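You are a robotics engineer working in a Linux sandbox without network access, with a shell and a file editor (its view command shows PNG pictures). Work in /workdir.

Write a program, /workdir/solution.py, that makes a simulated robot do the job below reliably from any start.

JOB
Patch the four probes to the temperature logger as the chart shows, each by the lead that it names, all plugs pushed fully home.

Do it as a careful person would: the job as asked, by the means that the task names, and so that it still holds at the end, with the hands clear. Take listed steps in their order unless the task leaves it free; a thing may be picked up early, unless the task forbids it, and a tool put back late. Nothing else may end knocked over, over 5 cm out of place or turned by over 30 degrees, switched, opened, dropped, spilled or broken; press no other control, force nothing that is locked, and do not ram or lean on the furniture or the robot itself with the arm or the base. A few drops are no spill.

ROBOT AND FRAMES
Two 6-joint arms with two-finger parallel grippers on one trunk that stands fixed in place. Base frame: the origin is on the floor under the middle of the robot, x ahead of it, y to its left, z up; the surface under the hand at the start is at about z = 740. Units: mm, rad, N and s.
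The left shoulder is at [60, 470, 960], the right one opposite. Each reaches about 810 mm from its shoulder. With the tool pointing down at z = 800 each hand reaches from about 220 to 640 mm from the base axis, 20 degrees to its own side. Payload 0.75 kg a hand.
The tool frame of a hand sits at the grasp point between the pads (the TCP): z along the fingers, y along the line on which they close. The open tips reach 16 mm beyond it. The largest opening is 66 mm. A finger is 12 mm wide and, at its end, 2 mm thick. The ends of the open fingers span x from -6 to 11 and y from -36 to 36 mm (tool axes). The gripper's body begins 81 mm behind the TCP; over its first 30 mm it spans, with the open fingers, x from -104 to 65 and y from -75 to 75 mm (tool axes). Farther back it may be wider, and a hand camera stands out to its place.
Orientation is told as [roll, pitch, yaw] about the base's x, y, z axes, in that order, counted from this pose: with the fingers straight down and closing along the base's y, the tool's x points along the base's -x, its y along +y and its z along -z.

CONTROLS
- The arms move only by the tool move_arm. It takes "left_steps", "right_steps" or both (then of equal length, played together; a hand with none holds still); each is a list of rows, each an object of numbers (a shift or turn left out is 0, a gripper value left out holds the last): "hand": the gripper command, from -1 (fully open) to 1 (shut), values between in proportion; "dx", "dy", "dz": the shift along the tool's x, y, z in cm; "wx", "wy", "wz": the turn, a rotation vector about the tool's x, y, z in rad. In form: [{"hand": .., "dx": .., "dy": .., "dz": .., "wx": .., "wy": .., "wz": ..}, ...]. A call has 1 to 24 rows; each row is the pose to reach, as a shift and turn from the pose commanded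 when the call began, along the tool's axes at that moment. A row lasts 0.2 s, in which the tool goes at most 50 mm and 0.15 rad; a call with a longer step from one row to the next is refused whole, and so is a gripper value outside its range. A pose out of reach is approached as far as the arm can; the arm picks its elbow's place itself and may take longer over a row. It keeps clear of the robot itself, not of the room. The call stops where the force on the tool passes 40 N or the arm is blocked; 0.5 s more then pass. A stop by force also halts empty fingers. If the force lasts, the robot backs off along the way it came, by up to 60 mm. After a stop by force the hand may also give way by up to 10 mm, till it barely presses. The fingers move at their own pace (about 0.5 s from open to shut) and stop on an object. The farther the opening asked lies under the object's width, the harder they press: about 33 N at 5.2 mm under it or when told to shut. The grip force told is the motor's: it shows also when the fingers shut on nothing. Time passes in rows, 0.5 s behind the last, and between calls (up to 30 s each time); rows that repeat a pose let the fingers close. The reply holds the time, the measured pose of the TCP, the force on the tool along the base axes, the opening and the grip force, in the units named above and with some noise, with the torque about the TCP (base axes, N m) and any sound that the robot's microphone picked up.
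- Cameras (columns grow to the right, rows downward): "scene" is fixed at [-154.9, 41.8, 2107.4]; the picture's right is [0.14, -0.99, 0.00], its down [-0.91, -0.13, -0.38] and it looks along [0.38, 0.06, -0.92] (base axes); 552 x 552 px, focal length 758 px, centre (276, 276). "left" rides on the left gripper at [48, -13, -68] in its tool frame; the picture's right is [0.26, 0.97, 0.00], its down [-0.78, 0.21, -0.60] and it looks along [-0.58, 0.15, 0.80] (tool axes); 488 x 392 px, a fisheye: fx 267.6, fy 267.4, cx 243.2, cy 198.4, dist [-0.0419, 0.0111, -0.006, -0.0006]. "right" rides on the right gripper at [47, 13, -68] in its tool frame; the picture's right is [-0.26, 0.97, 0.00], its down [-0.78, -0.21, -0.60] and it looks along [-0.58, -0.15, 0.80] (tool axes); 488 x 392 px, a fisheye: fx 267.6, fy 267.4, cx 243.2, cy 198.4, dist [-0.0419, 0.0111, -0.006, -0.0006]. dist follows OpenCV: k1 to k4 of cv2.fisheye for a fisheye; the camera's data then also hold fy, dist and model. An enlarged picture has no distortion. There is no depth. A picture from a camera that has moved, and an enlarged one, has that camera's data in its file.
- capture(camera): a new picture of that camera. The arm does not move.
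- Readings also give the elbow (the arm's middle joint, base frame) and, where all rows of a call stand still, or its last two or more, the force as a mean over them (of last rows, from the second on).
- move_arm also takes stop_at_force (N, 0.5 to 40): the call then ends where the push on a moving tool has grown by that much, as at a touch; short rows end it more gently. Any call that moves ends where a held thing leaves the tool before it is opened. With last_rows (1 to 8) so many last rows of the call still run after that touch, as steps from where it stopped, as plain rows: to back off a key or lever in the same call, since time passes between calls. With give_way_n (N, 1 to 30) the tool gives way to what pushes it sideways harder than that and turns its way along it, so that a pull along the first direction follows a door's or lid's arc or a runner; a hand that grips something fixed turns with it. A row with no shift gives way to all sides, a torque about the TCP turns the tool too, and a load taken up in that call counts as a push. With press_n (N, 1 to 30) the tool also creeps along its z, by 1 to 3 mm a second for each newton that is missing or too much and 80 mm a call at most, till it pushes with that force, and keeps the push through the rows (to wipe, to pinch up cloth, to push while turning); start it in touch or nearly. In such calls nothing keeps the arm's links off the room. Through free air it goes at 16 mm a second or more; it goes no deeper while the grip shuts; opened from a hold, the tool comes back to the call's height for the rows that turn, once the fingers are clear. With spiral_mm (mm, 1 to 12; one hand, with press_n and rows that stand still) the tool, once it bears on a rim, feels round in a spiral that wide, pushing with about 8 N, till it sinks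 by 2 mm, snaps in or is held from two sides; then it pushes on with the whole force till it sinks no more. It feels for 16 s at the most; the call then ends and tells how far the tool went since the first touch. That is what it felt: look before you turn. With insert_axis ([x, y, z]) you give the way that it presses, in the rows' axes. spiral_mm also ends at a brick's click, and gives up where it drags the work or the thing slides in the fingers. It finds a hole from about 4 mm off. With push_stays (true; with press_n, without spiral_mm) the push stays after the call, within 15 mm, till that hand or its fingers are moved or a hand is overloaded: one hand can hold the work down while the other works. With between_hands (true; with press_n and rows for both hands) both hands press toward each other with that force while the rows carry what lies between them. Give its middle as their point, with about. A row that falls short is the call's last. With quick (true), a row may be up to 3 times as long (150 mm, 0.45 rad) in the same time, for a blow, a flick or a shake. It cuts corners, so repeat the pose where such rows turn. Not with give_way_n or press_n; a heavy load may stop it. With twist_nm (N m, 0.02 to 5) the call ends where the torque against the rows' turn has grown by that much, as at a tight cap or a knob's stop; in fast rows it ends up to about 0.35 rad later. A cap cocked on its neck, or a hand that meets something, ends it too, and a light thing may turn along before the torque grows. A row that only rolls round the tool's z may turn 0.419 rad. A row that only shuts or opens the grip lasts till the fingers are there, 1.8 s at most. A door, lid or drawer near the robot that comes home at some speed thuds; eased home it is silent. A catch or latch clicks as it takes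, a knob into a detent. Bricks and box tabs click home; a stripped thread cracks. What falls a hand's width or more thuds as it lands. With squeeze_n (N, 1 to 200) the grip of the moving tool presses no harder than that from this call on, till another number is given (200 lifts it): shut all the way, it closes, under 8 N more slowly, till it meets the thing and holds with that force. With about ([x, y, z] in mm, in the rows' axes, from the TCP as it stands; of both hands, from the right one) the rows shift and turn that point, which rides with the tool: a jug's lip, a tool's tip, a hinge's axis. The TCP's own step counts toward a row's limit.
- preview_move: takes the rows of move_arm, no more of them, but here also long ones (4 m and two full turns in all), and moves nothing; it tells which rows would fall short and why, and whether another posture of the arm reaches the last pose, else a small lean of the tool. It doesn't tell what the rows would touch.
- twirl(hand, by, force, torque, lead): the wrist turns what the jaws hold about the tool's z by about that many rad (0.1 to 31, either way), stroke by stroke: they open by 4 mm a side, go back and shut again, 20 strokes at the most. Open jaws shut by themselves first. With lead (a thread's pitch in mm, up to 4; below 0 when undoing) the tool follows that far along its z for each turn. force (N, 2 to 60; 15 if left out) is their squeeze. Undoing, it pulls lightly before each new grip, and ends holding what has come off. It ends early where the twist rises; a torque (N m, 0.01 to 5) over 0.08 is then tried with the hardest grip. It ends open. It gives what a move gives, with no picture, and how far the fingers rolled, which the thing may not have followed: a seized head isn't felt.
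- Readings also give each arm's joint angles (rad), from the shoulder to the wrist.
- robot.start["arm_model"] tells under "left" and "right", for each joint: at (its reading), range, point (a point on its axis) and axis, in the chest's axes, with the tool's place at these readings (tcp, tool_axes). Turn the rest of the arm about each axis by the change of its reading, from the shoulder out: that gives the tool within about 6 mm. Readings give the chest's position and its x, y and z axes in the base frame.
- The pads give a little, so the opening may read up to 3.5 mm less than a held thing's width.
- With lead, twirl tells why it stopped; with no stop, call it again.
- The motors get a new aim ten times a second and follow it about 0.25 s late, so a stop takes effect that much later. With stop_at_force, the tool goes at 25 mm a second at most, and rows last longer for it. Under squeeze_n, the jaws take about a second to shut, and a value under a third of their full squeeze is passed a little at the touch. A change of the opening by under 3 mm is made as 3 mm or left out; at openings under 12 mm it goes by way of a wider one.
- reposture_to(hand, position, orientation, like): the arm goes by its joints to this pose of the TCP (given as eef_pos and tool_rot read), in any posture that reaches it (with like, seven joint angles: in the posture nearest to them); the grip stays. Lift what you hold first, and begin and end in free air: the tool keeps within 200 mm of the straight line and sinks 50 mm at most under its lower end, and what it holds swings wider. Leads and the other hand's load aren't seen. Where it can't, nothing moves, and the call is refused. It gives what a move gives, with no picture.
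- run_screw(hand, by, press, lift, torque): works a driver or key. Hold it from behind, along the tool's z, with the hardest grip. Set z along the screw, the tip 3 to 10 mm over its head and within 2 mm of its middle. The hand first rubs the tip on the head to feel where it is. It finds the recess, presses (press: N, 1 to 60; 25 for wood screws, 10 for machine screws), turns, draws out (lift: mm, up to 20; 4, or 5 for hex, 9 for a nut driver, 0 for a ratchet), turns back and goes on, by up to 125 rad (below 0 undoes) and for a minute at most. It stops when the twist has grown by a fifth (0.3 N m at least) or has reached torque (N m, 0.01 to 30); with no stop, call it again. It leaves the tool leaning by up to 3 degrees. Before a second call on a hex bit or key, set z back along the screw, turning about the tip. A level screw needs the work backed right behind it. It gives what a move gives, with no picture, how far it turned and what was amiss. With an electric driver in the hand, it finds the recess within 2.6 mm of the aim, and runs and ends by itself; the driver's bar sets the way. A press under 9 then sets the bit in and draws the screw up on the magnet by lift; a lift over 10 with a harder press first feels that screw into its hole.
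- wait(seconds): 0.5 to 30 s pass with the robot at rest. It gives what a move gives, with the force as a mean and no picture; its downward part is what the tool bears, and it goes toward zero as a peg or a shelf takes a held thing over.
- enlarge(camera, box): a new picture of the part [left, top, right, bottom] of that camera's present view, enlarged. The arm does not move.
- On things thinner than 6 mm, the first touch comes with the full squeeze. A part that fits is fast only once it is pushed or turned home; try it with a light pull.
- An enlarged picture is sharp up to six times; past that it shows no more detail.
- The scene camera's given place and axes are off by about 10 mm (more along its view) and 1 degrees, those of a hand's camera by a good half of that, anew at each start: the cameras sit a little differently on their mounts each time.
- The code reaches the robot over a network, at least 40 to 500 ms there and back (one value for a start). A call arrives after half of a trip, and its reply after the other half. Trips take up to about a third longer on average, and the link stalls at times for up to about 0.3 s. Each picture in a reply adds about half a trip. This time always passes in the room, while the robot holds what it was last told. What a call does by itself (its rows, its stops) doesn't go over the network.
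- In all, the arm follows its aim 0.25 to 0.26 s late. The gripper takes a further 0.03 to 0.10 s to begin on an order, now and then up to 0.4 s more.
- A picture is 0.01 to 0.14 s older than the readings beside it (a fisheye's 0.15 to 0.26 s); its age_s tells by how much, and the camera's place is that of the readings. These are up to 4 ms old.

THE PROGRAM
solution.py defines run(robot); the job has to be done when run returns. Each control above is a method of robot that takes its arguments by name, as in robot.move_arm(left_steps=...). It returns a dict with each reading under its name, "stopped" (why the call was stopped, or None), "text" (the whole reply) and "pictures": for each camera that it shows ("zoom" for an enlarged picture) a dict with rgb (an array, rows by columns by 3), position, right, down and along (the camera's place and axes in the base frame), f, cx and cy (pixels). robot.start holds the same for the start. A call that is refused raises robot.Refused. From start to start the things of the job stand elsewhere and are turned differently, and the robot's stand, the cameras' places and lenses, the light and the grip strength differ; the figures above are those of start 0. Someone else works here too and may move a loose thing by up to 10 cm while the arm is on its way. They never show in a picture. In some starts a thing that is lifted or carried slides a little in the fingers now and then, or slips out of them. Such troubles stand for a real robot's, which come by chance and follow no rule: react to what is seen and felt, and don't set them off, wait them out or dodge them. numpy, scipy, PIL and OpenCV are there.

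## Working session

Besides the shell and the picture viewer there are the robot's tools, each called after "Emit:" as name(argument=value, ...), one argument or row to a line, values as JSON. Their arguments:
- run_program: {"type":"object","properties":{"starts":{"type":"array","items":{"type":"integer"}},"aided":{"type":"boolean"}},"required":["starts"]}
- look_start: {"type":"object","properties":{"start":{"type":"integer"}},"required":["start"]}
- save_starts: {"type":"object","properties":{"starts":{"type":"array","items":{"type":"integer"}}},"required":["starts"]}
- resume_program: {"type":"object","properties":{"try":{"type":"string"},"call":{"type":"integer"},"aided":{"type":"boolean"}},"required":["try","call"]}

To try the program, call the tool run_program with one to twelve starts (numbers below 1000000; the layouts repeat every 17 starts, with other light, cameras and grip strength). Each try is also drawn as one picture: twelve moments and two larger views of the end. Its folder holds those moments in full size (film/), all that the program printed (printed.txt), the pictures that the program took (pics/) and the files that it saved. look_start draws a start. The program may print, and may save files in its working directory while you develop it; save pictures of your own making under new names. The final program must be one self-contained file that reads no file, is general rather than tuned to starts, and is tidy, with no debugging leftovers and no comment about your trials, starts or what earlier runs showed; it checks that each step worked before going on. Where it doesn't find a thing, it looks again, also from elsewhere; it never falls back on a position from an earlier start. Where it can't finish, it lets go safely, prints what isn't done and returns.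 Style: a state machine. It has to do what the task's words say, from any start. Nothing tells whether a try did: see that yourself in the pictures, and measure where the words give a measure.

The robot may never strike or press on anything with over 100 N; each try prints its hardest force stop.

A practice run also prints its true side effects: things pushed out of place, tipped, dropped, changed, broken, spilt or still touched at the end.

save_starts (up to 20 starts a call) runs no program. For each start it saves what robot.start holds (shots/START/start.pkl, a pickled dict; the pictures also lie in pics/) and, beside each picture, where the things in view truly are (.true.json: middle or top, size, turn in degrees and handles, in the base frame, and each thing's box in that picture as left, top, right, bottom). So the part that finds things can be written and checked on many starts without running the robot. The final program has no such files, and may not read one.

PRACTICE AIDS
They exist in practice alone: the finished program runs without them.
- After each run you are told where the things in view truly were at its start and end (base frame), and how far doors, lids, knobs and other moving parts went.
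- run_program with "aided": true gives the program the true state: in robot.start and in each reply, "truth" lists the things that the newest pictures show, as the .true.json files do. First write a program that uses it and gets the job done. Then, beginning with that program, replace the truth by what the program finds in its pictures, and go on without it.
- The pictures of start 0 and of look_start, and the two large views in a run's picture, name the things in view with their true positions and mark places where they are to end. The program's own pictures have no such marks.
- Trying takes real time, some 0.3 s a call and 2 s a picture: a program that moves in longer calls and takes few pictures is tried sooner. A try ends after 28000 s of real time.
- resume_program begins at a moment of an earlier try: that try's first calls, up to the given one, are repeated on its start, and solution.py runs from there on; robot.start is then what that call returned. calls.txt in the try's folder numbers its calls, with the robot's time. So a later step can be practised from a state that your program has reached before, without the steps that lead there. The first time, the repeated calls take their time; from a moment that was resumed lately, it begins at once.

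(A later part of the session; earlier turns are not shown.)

View /workdir/dev/o.png

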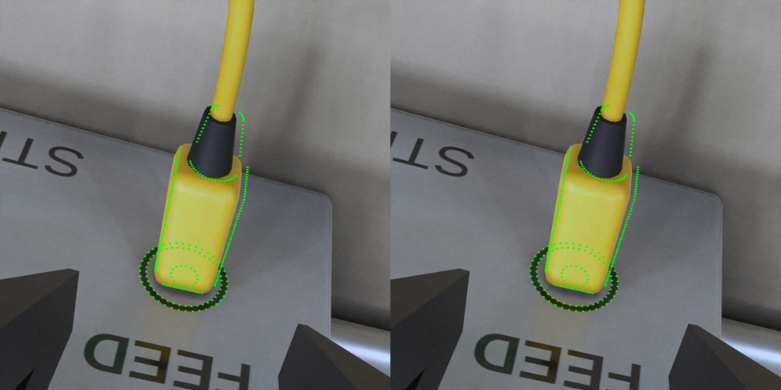

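```bash
cd /workdir && ls . src dev runs | head -120 && wc -l src/*.py && cat src/_head.py src/a_geometry.py src/b_kinematics.py
```

```text
.:
dev
pics
runs
shots
solution.py
src
src_016
start0
v.png

dev:
__pycache__
base.py
build.py
core.py
drift.py
exp1.py
exp2.py
exp3.py
exp4.py
exp5.py
exp6.py
exp7.py
ffit.pkl
fingers.py
fingers2.py
fobs.pkl
fric.py
fric2.py
joints.py
lag.pkl
lag2.py
lag3.py
lagdata.py
lagplot.py
layouts.pkl
logger.py
metro.py
mont.py
o.png
o1.png
pics.py
plugcal.py
pushes.py
ringcal.py
show.py
stiff.py
t1.py
t10.py
t11.py
t12.py
t13.py
t14.py
t15.py
t2.py
t3.py
t4.py
t5.py
t6.py
t7.py
t8.py
t9.py
tail.py

runs:
002_start7
003_start0
004_start0
005_start0
005_start1
005_start2
005_start3
005_start4
005_start5
005_start6
005_start7
005_start8
006_start10
006_start11
006_start12
006_start13
006_start14
006_start15
006_start16
006_start9
007_start0
008_start0
009_start0
010_start0
011_start0
011_start11
012_start1
012_start10
012_start12
012_start13
012_start2
012_start3
012_start4
012_start5
012_start6
012_start7
012_start8
012_start9
013_start3
014_start3
015_start3
016_start0
016_start11
016_start3
016_start5
017_start5
018_start0
018_start13
018_start14
018_start5

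src:
_head.py
a_geometry.py
   16 src/_head.py
  190 src/a_geometry.py
   63 src/b_kinematics.py
  152 src/c_models.py
  209 src/d_arm.py
  238 src/e_vision.py
   80 src/f_chart.py
  151 src/g_plan.py
  613 src/z_run.py
 1712 total
"""Patch four probes to a temperature logger as the chart shows.

The hand cameras find the boxes, the chart and the leads. Both hands take a lead by its plugs, carry
it to its sockets and push each plug in till it snaps. The job runs as a state machine (class Job).
"""
from collections import namedtuple
from enum import Enum, auto
from functools import lru_cache
from itertools import permutations, product

import cv2
import numpy as np
from numpy.linalg import inv, norm
from scipy.ndimage import map_coordinates
from scipy.spatial import cKDTree
from scipy.spatial.transform import Rotation
# --------------------------------------------------------------------------- geometry

X, Y, Z = np.eye(3)
GREY = np.ones(3) / 3


def unit(v):
    v = np.asarray(v, float)
    return v / np.maximum(np.linalg.norm(v, axis=-1, keepdims=True), 1e-9)


def frame(place=(0, 0, 0), axes=np.eye(3)):
    """A pose as a 4 x 4 matrix."""
    pose = np.eye(4)
    pose[:3, :3], pose[:3, 3] = axes, place
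    return pose


def turn(rotvec):
    return frame(axes=cv2.Rodrigues(np.asarray(rotvec, float))[0])


def rotvec(pose):
    return Rotation.from_matrix(pose[:3, :3]).as_rotvec()


def nudge(six):
    """The pose that turns by six[:3] and shifts by six[3:]."""
    return frame(six[3:]) @ turn(six[:3])


def apply(pose, points):
    return np.asarray(points, float) @ pose[:3, :3].T + pose[:3, 3]


def gap_between(a, b):
    """Distance and angle between two poses."""
    return norm(a[:3, 3] - b[:3, 3]), norm(rotvec(inv(a) @ b))


def raised(pose, height):
    return frame(height * Z) @ pose


def heading(pose):
    return np.arctan2(pose[1, 0], pose[0, 0])


def wrapped(angle, about=0.0):
    """The same angle, within half a turn of another."""
    return (angle - about + np.pi) % (2 * np.pi) - np.pi + about


def grid(*ranges):
    return np.stack(np.meshgrid(*ranges, indexing="ij"), -1).reshape(-1, len(ranges))


# --------------------------------------------------------------------------- pictures

class View:
    """A picture and the pose of its camera; fix corrects that pose in the camera's own axes."""

    def __init__(self, picture, fix=np.eye(4)):
        axes = np.stack([picture[key] for key in ("right", "down", "along")], 1)
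        self.pose = frame(picture["position"], Rotation.from_matrix(axes).as_matrix()) @ fix
        self.focal = np.array([picture["f"], picture.get("fy", picture["f"])])
        self.centre = np.array([picture["cx"], picture["cy"]]) - 0.5
        self.dist = picture.get("dist") if picture.get("model") == "fisheye" else None
        self.rgb = np.asarray(picture.get("rgb", np.zeros((1, 1, 3))), np.float32)

    @property
    def eye(self):
        return self.pose[:3, 3]

    def project(self, points):
        local = (np.asarray(points, float) - self.eye) @ self.pose[:3, :3]
        if self.dist is None:
            flat = local[..., :2] / np.maximum(local[..., 2:], 1e-3)
        else:
            radius = np.maximum(norm(local[..., :2], axis=-1, keepdims=True), 1e-9)
            angle = np.minimum(np.arctan2(radius, local[..., 2:]), 1.5)
            bent = angle * (1 + sum(k * angle ** (2 * i + 2) for i, k in enumerate(self.dist)))
            flat = local[..., :2] * bent / radius
        return flat * self.focal + self.centre

    def rays(self, pixels):
        """Directions through pixels of an enlarged (undistorted) picture."""
        flat = (np.asarray(pixels, float) - self.centre) / self.focal
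        return unit(np.concatenate([flat, np.ones_like(flat[..., :1])], -1)) @ self.pose[:3, :3].T

    def holds(self, pixels, margin=1.0):
        size = np.array(self.rgb.shape[1::-1]) - 1
        return np.all((pixels >= margin) & (pixels <= size - margin), -1)


def sample(image, pixels):
    """Bilinear values of a colour image."""
    where = [pixels[..., 1], pixels[..., 0]]
    return np.stack([map_coordinates(image[..., k], where, order=1, mode="nearest") for k in range(3)], -1)


def smooth(image, sigma):
    return cv2.GaussianBlur(np.ascontiguousarray(image, np.float32), (0, 0), sigma)


# An outline is an array of samples, each a point, a tangent, the way in which the picture rises
# across the edge, and the mix of red, green and blue that rises.

def edge(start, end, count, towards, mix=GREY):
    points = start + np.linspace(0, 1, count)[:, None] * (end - start)
    return np.stack(np.broadcast_arrays(points, unit(end - start), towards, mix), 1)


def ring(centre, radius, outward, count, mix=GREY):
    """A circle about the x axis; the picture rises outward (1) or inward (-1)."""
    angles = np.arange(count) * 2 * np.pi / count
    spokes = np.outer(np.cos(angles), Y) + np.outer(np.sin(angles), Z)
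    return np.stack(np.broadcast_arrays(centre + radius * spokes, np.cross(X, spokes), outward * spokes, mix), 1)


def project_outline(view, pose, outline):
    """Pixels of an outline, and there the unit normals that point to its brighter side."""
    points, tangents, towards = outline[:, 0], outline[:, 1], outline[:, 2]
    pixels, ahead, beside = view.project(apply(pose, [points, points + 0.1 * tangents, points + 0.1 * towards]))
    normals = unit((ahead - pixels)[:, ::-1] * [1, -1])
    return pixels, normals * np.sign(np.sum(normals * (beside - pixels), 1))[:, None]


def find_edges(image, pixels, normals, mixes, reach):
    """Along each normal, the offset to the best rising edge and its steepness."""
    steps = np.arange(-np.ceil(reach) - 1.5, np.ceil(reach) + 1.6, 0.5)
    profile = np.sum(sample(image, pixels[:, None] + steps[:, None] * normals[:, None]) * mixes[:, None], -1)
    slope, steps = profile[:, 2:] - profile[:, :-2], steps[1:-1]
    inner = slope[:, 1:-1]
    peak = (inner >= slope[:, :-2]) & (inner >= slope[:, 2:])
    best = np.argmax(np.where(peak, inner, 0) * np.exp(-0.5 * (steps[1:-1] / reach) ** 2), 1)
    rows = np.arange(len(best))
    before, at, after = (slope[rows, best + k] for k in range(3))
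    shift = np.clip(0.5 * (before - after) / np.minimum(before - 2 * at + after, -1e-6), -1, 1)
    return steps[best + 1] + 0.5 * shift, np.where(peak[rows, best], at, 0)


Fit = namedtuple("Fit", "pose found sigma")


def fit_outline(view, image, outline_at, guess, pivot, spread, reaches, start=None, faint=0.25):
    """Move a model till its outline lies on the image's edges.

    The pose may differ from guess by about spread (turns, then shifts, in the pivot's axes).
    Returns the pose, which outline samples met an edge, and the spread that is left.
    """
    spread = np.asarray(spread, float)
    relative = inv(pivot) @ guess
    offset = np.eye(4) if start is None else inv(pivot) @ start @ inv(relative)
    six = np.r_[rotvec(offset), offset[:3, 3]]
    steps = np.diag([1e-4] * 3 + [1e-2] * 3)
    for reach in reaches:
        pose = pivot @ nudge(six) @ relative
        outline = outline_at(pose)
        if len(outline) < 8:
            return Fit(pose, np.zeros(1, bool), spread)
        pixels, normals = project_outline(view, pose, outline)
        offsets, steepness = find_edges(image, pixels, normals, outline[:, 3], reach)
        steepness *= view.holds(pixels, 3)
        usable = steepness > max(faint * np.percentile(steepness, 85), 1.0)
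        targets = np.sum(pixels * normals, 1) + offsets

        def misses(value):
            moved = apply(pivot @ nudge(value) @ relative, outline[:, 0])
            return np.sum(view.project(moved) * normals, 1) - targets

        for scale in (reach, reach / 2, reach / 3, reach / 3):
            miss = misses(six)
            slopes = np.stack([(misses(six + step) - miss) / step.sum() for step in steps], 1)
            weights = usable / (1 + (miss / scale) ** 2) ** 2 / (0.8 + 0.4 * reach) ** 2
            normal = slopes.T @ (slopes * weights[:, None]) + np.diag(spread ** -2.0)
            six = six - np.linalg.solve(normal, slopes.T @ (weights * miss) + six / spread ** 2)
    found = usable & (np.abs(misses(six)) < 1.0)
    return Fit(pivot @ nudge(six) @ relative, found, np.sqrt(np.diag(inv(normal))))


def best_shift(view, image, outline, pose, shifts, width):
    """Of some shifts in the base frame, the one that lays the outline on the best edges: score and pose."""
    _, normals = project_outline(view, pose, outline)
    pixels = view.project(apply(pose, outline[:, 0]) + shifts[:, None])
    soft = smooth(image, 0.6 * width)
    rise = sample(soft, pixels + width * normals) - sample(soft, pixels - width * normals)
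    rise = np.sum(rise * outline[:, 3], -1)
    scores = np.mean(np.sign(rise) * np.sqrt(np.abs(rise)) * view.holds(pixels), 1)
    return scores.max(), frame(shifts[np.argmax(scores)]) @ pose
# --------------------------------------------------------------------------- kinematics

DOWN = np.diag([-1.0, 1.0, -1.0])       # the tool's axes with the fingers straight down
MOVING = [0, 1, 3, 4, 5, 6]             # the third of the seven joint readings is a dummy


class Linkage:
    """Forward and inverse kinematics of one arm, from the model that the robot gives."""

    def __init__(self, model, chest):
        self.rest = np.array(model["at"])[MOVING]
        self.limits = np.array(model["range"])[MOVING]
        self.points = apply(chest, model["point"])[MOVING]
        self.axes = unit(np.array(model["axis"])[MOVING] @ chest[:3, :3].T)
        self.tool = chest @ frame(model["tcp"], Rotation.from_matrix(np.transpose(model["tool_axes"])).as_matrix())

    def forward(self, joints):
        """The tool's pose, and how it turns and shifts with each joint."""
        chain, points, axes = np.eye(4), [], []
        for point, axis, change in zip(self.points, self.axes, joints - self.rest):
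            points.append(apply(chain, point))
            axes.append(chain[:3, :3] @ axis)
            link = turn(axis * change)
            link[:3, 3] = point - link[:3, :3] @ point
            chain = chain @ link
        pose = chain @ self.tool
        return pose, np.vstack([np.transpose(axes), np.cross(axes, pose[:3, 3] - points).T])

    def solve(self, pose):
        """Joint angles for a pose with the elbow up and the wrist bent down; None out of reach."""
        shoulder, elbow, wrist = self.points[[1, 2, 4]]
        upper, fore = norm(elbow - shoulder), norm(wrist - elbow)
        reach = apply(pose @ inv(self.tool), wrist) - shoulder
        span = norm(reach)
        if not abs(upper - fore) + 1 < span < upper + fore - 1:
            return None

        def bearing(v):
            return np.arctan2(v[1], v[0])

        def dip(v):
            return np.arctan2(norm(v[:2]), v[2])

        def opposite(a, b, c):
            return np.arccos((a * a + b * b - c * c) / (2 * a * b))

        joints = self.rest.copy()
        joints[0] += self.axes[0, 2] * (bearing(reach) - bearing(wrist - shoulder))
        for sign, v in ((1, reach), (-1, wrist - shoulder)):
            joints[1] += sign * (dip(v) - opposite(upper, norm(v), fore))
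            joints[2] -= sign * opposite(upper, fore, norm(v))
        joints[3:] = 0
        straight, slopes = self.forward(joints)
        roll, bend = slopes[:3, 3], slopes[:3, 4]
        basis = np.stack([np.cross(bend, roll), bend, roll], 1)
        rest = basis.T @ pose[:3, :3] @ straight[:3, :3].T @ basis
        joints[3:] = (np.arctan2(rest[1, 2], rest[0, 2]), np.arccos(np.clip(rest[2, 2], -1, 1)),
                      np.arctan2(rest[2, 1], -rest[2, 0]) * np.sign(slopes[:3, 5] @ roll))
        return joints

    def slack(self, joints):
        """The least angle that any joint has left to the end of its range."""
        return min(np.min(joints - self.limits[:, 0]), np.min(self.limits[:, 1] - joints))
```

```bash
cd /workdir && cat src/c_models.py src/d_arm.py
```

```text
# --------------------------------------------------------------------------- the things and their outlines

TABLE_Z = 740.0
TIP_Z = 16.0                            # the fingertips, in the tool frame
FULL_GAP = 66.0
PLUG_HALF = np.array([15.0, 7.0, 7.0])  # a plug's body; its x points along the pin
PLUG_ROUND = 2.5
PIN_LENGTH = 10.0
BOOT_LENGTH = 10.0                      # the black sleeve where the cord leaves the body
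BOOT_RADII = (3.05, 4.8)
CORD_RADIUS = 2.0
PITCH = 56.0                            # from socket to socket
SOCKET_Z = 42.0
RING_RADII = (3.25, 9.15, 10.6)          # the hole, the bright ring and the dark rim round it

# A lead's look against the grey-balanced table: its hue, how vivid it is at the least (blue has to
# outdo the logger), and the mix of red, green and blue that shows its edges.
Look = namedtuple("Look", "hue vivid mix")
COLOURS = {"red": Look(0, 1.0, X - Y), "yellow": Look(87, 1.0, Y - Z),
           "green": Look(158, 1.0, Y - X), "blue": Look(245, 1.5, Z - X)}


def finger_outline(gap):
    """The edges of both fingertips as the hand's camera sees them, in the tool frame."""
    parts = []
    for side in (1, -1):
        flip = np.array([1, side, 1])
        near, far = np.array([5.44, gap / 2, TIP_Z]), np.array([-4.35, gap / 2, TIP_Z])
        outer, inner = np.array([0.204, 0.435, -1]), np.array([-0.352, 0.096, -1])
        corner = near + 1.93 * Y
        parts += [edge((corner + 2 * outer) * flip, (corner + 16 * outer) * flip, 14, X + Z),
                  edge((near - 1.5 * X) * flip, (far + 1.5 * X) * flip, 10, (Z - Y) * flip),
                  edge((far + 2 * inner) * flip, (far + 24 * inner) * flip, 14, (-X - Y) * flip)]
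    return np.concatenate(parts)


def behind_fingers(points, eye, gap, margin):
    """Which points (tool frame) the fingers hide from the eye."""
    depths = np.arange(0.0, 72.0, 1.5)
    share = (TIP_Z - depths - eye[2]) / np.maximum(points[:, 2:] - eye[2], 1e-3)
    x, y = (eye[k] + share * (points[:, k:k + 1] - eye[k]) for k in (0, 1))
    y = np.abs(y) - gap / 2
    inside = ((share < 1) & (x > -4.35 - 0.352 * depths - margin) & (x < 5.44 + 0.21 * depths + margin)
              & (y > 0.096 * depths - margin) & (y < 2 + 0.44 * depths + margin))
    return inside.any(1)


@lru_cache(maxsize=None)
def gripper_hull(gap):
    """Points on the outside of the fingers, their rail, the cameras and the wrist, in the tool frame."""
    depths = np.arange(0.0, 97.0, 8.0)
    width = gap / 2 + np.minimum(2 + 0.42 * depths, 26)
    edges = np.maximum(-4.4 - 0.352 * depths, -26), np.minimum(5.5 + 0.21 * depths, 22)
    fingers = [np.stack([x, side * width, TIP_Z - depths], 1) for x in edges for side in (1, -1)]
    return np.concatenate(fingers + [grid([-25, 32], np.arange(-75, 76, 15), [-81, -95, -108]),
                                     grid([-104, -80, -55], [-24, 0, 24], [-92, -128]),
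                                     grid([45, 65], [-25, 0, 25], [-58, -85]),
                                     grid([-32, 32], [-36, 36], [-130, -165, -200])])


def behind_block(points, eye, low, high):
    """Which points an upright block, given by two corners, hides from the eye."""
    sight = points - eye
    sight = np.where(np.abs(sight) < 1e-6, 1e-6, sight)
    first, second = (low - eye) / sight, (high - eye) / sight
    enter, leave = np.minimum(first, second).max(1), np.maximum(first, second).min(1)
    return (enter < leave) & (enter < 1) & (leave > 0)


def behind_plug(points, eye, margin):
    """Which points (plug frame) a plug's body hides from the eye."""
    return behind_block(points, eye, -PLUG_HALF - margin, PLUG_HALF + margin)


def behind_rod(points, eye, xs, radii):
    """Which points (plug frame) a round part on the plug's axis hides from the eye."""
    share = np.linspace(0.6, 0.995, 80)[:, None]
    spots = eye + share * (points - eye)[:, None]
    radius = np.interp(spots[..., 0], xs, radii, left=0, right=0)
    return np.any(norm(spots[..., 1:], axis=-1) < radius, 1)


def plug_outline(eye, colour):
    """The silhouette of a plug's rounded body and of its boot, from an eye in the plug's frame."""
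    mix = COLOURS[colour].mix
    core, body = PLUG_HALF - PLUG_ROUND, []
    for k, axis in enumerate(np.eye(3)):
        others = [i for i in range(3) if i != k]
        for signs in grid((1, -1), (1, -1)):
            middle = np.zeros(3)
            middle[others] = signs * core[others]
            sight = (eye - middle) * (1 - axis)
            lean = min(PLUG_ROUND / norm(sight), 1.0)
            for way in (1, -1):
                normal = lean * unit(sight) + way * np.sqrt(1 - lean ** 2) * np.cross(axis, unit(sight))
                if np.all(normal[others] * signs >= 0):
                    touch = middle + PLUG_ROUND * normal
                    body.append(edge(touch - core[k] * axis, touch + core[k] * axis, int(3 * core[k]), -normal, mix))
    body = np.concatenate(body)
    base, end = -PLUG_HALF[0], -PLUG_HALF[0] - BOOT_LENGTH
    body = body[~behind_rod(body[:, 0], eye, (end, base), np.add(BOOT_RADII, 0.7))]

    sight = unit(eye * (1 - X))
    boot = []
    for way in (1, -1):
        lean = BOOT_RADII[1] / norm(eye[1:])
        slope = (BOOT_RADII[1] - BOOT_RADII[0]) / BOOT_LENGTH
        lean = np.clip(lean + slope * (eye[0] - base) / norm(eye[1:]), -1, 1)
        normal = lean * sight + way * np.sqrt(1 - lean ** 2) * np.cross(X, sight)
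        boot.append(edge(end * X + BOOT_RADII[0] * normal, base * X + BOOT_RADII[1] * normal, 14, normal)[1:-4])
    boot = np.concatenate(boot)
    parts = [body, boot[~behind_plug(boot[:, 0], eye, 0.3)]]
    if eye[0] < base - 10:
        collar = ring(base * X, BOOT_RADII[1], 1, 48, mix)
        rim = ring(end * X, BOOT_RADII[0], 1, 48)
        clear = np.abs(rim[:, 0] @ np.cross(X, sight)) > CORD_RADIUS
        parts += [collar[collar[:, 2] @ sight > 0.3], rim[clear & (rim[:, 2] @ sight < 0)]]
    return np.concatenate(parts)


def socket_place(index):
    """A socket in its box's frame: x into the face, y to the left, z up, from the middle of the row."""
    return (1.5 - index) * PITCH * Y


def socket_outline(index, pale_face):
    centre = socket_place(index)
    rings = [ring(centre, RING_RADII[0], 1, 16), ring(centre, RING_RADII[1], -1, 40)]
    return np.concatenate(rings + [ring(centre, RING_RADII[2], 1, 40)] * pale_face)


class Box:
    """The pale probe box or the dark logger; its pose is that of the middle of its row of sockets."""

    def __init__(self, pose, pale):
        self.pose, self.pale = pose, pale
        depth, height = (80, 95) if pale else (120, 130)
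        self.low, self.high = np.array([0, -122, -SOCKET_Z - 30]), np.array([depth, 122, height - SOCKET_Z])

    def socket(self, index):
        return self.pose @ frame(socket_place(index))

    def hides(self, points, eye, margin=0.0):
        """Which points the box hides, with its face put forward by a margin."""
        to_box = inv(self.pose)
        return behind_block(apply(to_box, points), apply(to_box, eye), self.low - margin * X, self.high)

    def distances(self, points):
        """How far points are from the box; below 0 inside it."""
        local = apply(inv(self.pose), points)
        outside = np.maximum(self.low - local, local - self.high)
        return norm(np.maximum(outside, 0), axis=-1) + np.minimum(outside.max(-1), 0)
# --------------------------------------------------------------------------- the arms

ROW_KEYS = ("dx", "dy", "dz", "wx", "wy", "wz")
DEAD_BAND = np.array([4.5, 4.3, 6.5, 2.0, 2.0, 3.5]) / 1000     # rad that a joint lags by friction,
LOADED_BAND = np.array([0, 0.015, 0, 0, 0, 0]) / 1000           # and more for each mm that the arm reaches out
LAG_FADES = 22.0                                                # s in which a joint creeps after its aim
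STIFFNESS = np.array([80.0, 200, 200, 50, 110, 20]) * 1000      # N mm per rad
STAND_FRONT, STAND_TOP, STAND_POSTS = 178.0, 838.0, 400.0       # its x and z, and the y where the arms' posts begin


class Setback(Exception):
    """A step did not work; the state machine decides how to go on."""


def tool_pose(place, yaw=0.0, tilt=0.0, roll=0.0):
    """Fingers down, then tilted forward, rolled about the forward line and turned about the vertical."""
    return frame(place) @ turn(yaw * Z) @ turn(roll * X) @ turn(-tilt * Y) @ frame(axes=DOWN)


def play(plans, gap=None, **options):
    """Command equally long lists of poses, a row each, for one arm or both. Returns the last reply."""
    arms = list(plans)
    for first in range(0, len(plans[arms[0]]), 24):
        parts = {arm: plans[arm][first:first + 24] for arm in arms}
        reply = arms[0].robot.move_arm(**{f"{arm.name}_steps": arm.rows(parts[arm], gap) for arm in arms}, **options)
        if "out of reach" in reply["text"]:
            reply = dict(reply, stopped=reply["stopped"] or "a pose is out of reach")
        for arm in arms:
            arm.moved(reply, parts[arm][-1])
        if reply["stopped"]:
            break
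    return reply


def go(routes, gap=None, step=40.0):
    """Move one arm or both through free air, by way of equally many poses."""
    plans = {arm: [arm.aim] for arm in routes}
    for ends in zip(*routes.values()):
        legs = [(arm, plans[arm][-1], end) for arm, end in zip(routes, ends)]
        count = max(len(arm.path(start, end, step)) for arm, start, end in legs)
        for arm, start, end in legs:
            plans[arm] += arm.path(start, end, step, count)
    count = max(map(len, plans.values())) + 1
    reply = play({arm: (aims + aims[-1:] * count)[1:count] for arm, aims in plans.items()}, gap)
    if reply["stopped"]:
        raise Setback(f"a move was stopped ({reply['stopped']})")


def off_stand(points):
    """How far points are from the space that the robot keeps free round its stand and its shoulders."""
    top = np.where(np.abs(points[:, 1]) > STAND_POSTS, STAND_TOP + 70, STAND_TOP)
    return np.maximum(points[:, 0] - STAND_FRONT, points[:, 2] - top).min()


class Arm:
    """One arm with its gripper and camera. Poses are in the base frame as this arm reads it."""

    def __init__(self, robot, name):
        self.robot, self.name, self.side = robot, name, 1 if name == "left" else -1
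        start = robot.start
        chest = frame(start["chest position"], np.transpose(start["chest axes"]))
        self.linkage = Linkage(start["arm_model"][name], chest)
        self.read(start)
        self.aim = self.pose
        self.lag = self.sag = np.zeros(6)   # what the joints are behind their aims, by friction and otherwise
        self.lens = {key: value for key, value in start["pictures"][name].items() if key != "rgb"}
        self.lens_size = np.array(start["pictures"][name]["rgb"].shape[1::-1])
        self.mount = inv(self.pose) @ View(self.lens).pose
        self.fix = np.eye(4)                # how the camera truly sits on its mount
        self.balance = np.ones(3)           # gains that turn the table grey
        self.bias = 2.8 * unit(TIP_Z * Z - self.mount[:3, 3])   # blur shrinks a plug, so it looks farther off
        self.floor = TABLE_Z + PLUG_HALF[2]                     # the height that this arm reads for a lying plug
        self.boxes = {}                     # by their paleness, where this arm has seen them

    @property
    def table(self):
        """The table's height as this arm reads it."""
        return self.boxes[self.side > 0].pose[2, 3] - SOCKET_Z

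    @property
    def band(self):
        return DEAD_BAND + LOADED_BAND * norm((self.pose[:3, 3] - self.linkage.points[1])[:2])

    def clearance(self, points):
        return min(box.distances(points).min() for box in self.boxes.values())

    def read(self, reply):
        def value(key):
            return np.array(reply[f"{self.name}_{key}"], float)

        self.pose = frame(value("eef_pos"), Rotation.from_euler("xyz", value("tool_rot")).as_matrix() @ DOWN)
        self.gap, self.force, self.time = float(value("finger_gap")), value("ft_force"), reply["t"]

    def rows(self, aims, gap):
        steps = [inv(self.aim) @ aim for aim in aims]
        hand = {} if gap is None else {"hand": float(np.clip(1 - 2 * gap / FULL_GAP, -1, 1))}
        return [dict(zip(ROW_KEYS, map(float, np.r_[step[:3, 3] / 10, rotvec(step)])), **hand) for step in steps]

    def moved(self, reply, aim):
        """Take in a move's readings, and reckon how far each joint now lags behind its aim."""
        poses, then = [self.aim, aim, self.pose], self.time
        self.read(reply)
        joints = [self.linkage.solve(pose) for pose in poses + [self.pose]]
        self.aim = self.pose if reply["stopped"] else aim
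        if reply["stopped"] or any(angles is None for angles in joints):
            self.lag = self.sag = np.zeros(6)
            return
        asked, made = joints[1] - joints[0], joints[3] - joints[2]
        lag = self.lag * np.exp(-max(self.time - then - 3, 0) / LAG_FADES) + asked - made
        self.lag = np.where(np.abs(made) > 0.02, np.sign(made), np.clip(lag / self.band, -1, 1)) * self.band
        self.sag = joints[1] - joints[3] - self.lag

    def angles(self, pose):
        joints = self.linkage.solve(pose)
        if joints is None:
            raise Setback("a pose is out of reach")
        return joints

    def ease(self, pose, gap=None):
        """The least angle that a pose leaves to a joint's stop, a straight wrist or (at 50 mm a rad) the stand."""
        joints = self.linkage.solve(pose)
        if joints is None:
            return -1.0
        hull = apply(pose, gripper_hull(round(self.gap if gap is None else gap)))
        return min(self.linkage.slack(joints), joints[4] - 0.2, off_stand(hull) / 50)

    def path(self, start, end, step, count=1):
        """Rows along a straight line; the tool turns the way its joints would take it."""
        first, last = self.angles(start), self.angles(end)
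        distance, angle = gap_between(start, end)
        count = int(np.ceil(max(distance / step, angle / 0.11, np.abs(last - first).max() / 0.2, count)))
        while True:
            aims = [start]
            for share in np.arange(1, count) / count:
                between = self.linkage.forward(first + share * (last - first))[0]
                aims.append(frame(start[:3, 3] + share * (end - start)[:3, 3], between[:3, :3]))
            aims.append(end)
            if all(gap_between(a, b)[1] < 0.14 for a, b in zip(aims, aims[1:])):
                return aims[1:]
            count += 2

    def go(self, *poses, gap=None, step=40.0):
        go({self: poses}, gap, step)

    def shift_aim(self, change, step=8.0):
        """Move the aim of each joint by an angle."""
        aim = self.angles(self.aim)
        end = self.linkage.forward(aim + change)[0] @ inv(self.linkage.forward(aim)[0]) @ self.aim
        return play({self: self.path(self.aim, end, step) + [end]})

    def slopes(self, point):
        """How the tool turns, and a point of it shifts, with each joint."""
        _, slopes = self.linkage.forward(self.angles(self.pose))
        slopes[3:] += np.cross(slopes[:3].T, self.pose[:3, :3] @ point).T
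        return slopes

    def creep(self, target, point, way):
        """A short, exact move of a point of the tool; along way it may be less exact.

        A joint's aim leads by what friction holds back. That is least certain where a joint turns
        back, so the three heavy joints stay still when the others can do nearly as well.
        """
        weights = np.diag([70.0] * 3 + [1.0] * 3)
        weights[3:, 3:] -= 0.6 * np.outer(way, way)
        effects = weights @ self.slopes(point)
        wanted = effects @ (self.angles(target) - self.angles(self.pose))
        plans = []
        for heavy in product((False, True), repeat=3):
            moving, step = np.r_[heavy, [True] * 3], np.zeros(6)
            step[moving] = np.linalg.lstsq(effects[:, moving], wanted, rcond=None)[0]
            doubt = moving * np.where(step * self.lag > 0, 0.001, 0.003) * norm(effects, axis=0)
            plans.append((np.hypot(norm(effects @ step - wanted), norm(doubt)), step, moving))
        _, step, moving = min(plans, key=lambda plan: plan[0])
        lead = self.band * np.clip(step * norm(effects, axis=0) / 0.4, -1, 1)
        reply = self.shift_aim(moving * (step + lead - self.lag))
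        if reply["stopped"]:
            raise Setback(f"a move was stopped ({reply['stopped']})")

    def press(self, target, point, way, force):
        """Move along way to a pose, and aim so far beyond it that a point of the tool pushes with a force."""
        wanted, slopes, sag = self.angles(target), self.slopes(point)[3:], self.sag
        lead = self.band * np.clip((wanted - self.angles(frame(-3 * way) @ target)) / 0.002, -1, 1)
        reply = self.shift_aim(wanted + sag + lead + force @ slopes / STIFFNESS - self.angles(self.aim), 4)
        if not reply["stopped"]:
            self.sag = sag
        return reply

    def set_gap(self, gap, **options):
        play({self: [self.aim] * 2}, gap, **options)

    def look(self, points, margin=0.0):
        """An enlarged picture of the given points and a margin (mm) round them."""
        camera = View(self.lens)
        camera.pose = self.pose @ self.mount @ self.fix
        points = np.reshape(points, (-1, 3))
        pixels = camera.project(points)
        pad = margin * camera.focal[0] / norm(points - camera.eye, axis=1, keepdims=True)
        low = np.clip((pixels - pad).min(0), 0, self.lens_size - 60)
        return self.enlarge(np.r_[low, np.clip((pixels + pad).max(0), low + 60, self.lens_size)])

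    def enlarge(self, box):
        """A picture of this hand's camera with the table's tint taken out; .tool is the tool's pose in it."""
        reply = self.robot.enlarge(camera=self.name, box=[int(side) for side in box])
        view = View(reply["pictures"]["zoom"], self.fix)
        view.tool, view.gap = view.pose @ inv(self.mount @ self.fix), self.gap
        tint = table_tint(view, self.boxes.values())
        self.balance = self.balance if tint is None else tint
        view.rgb = view.rgb * self.balance.astype(np.float32)
        return view
```

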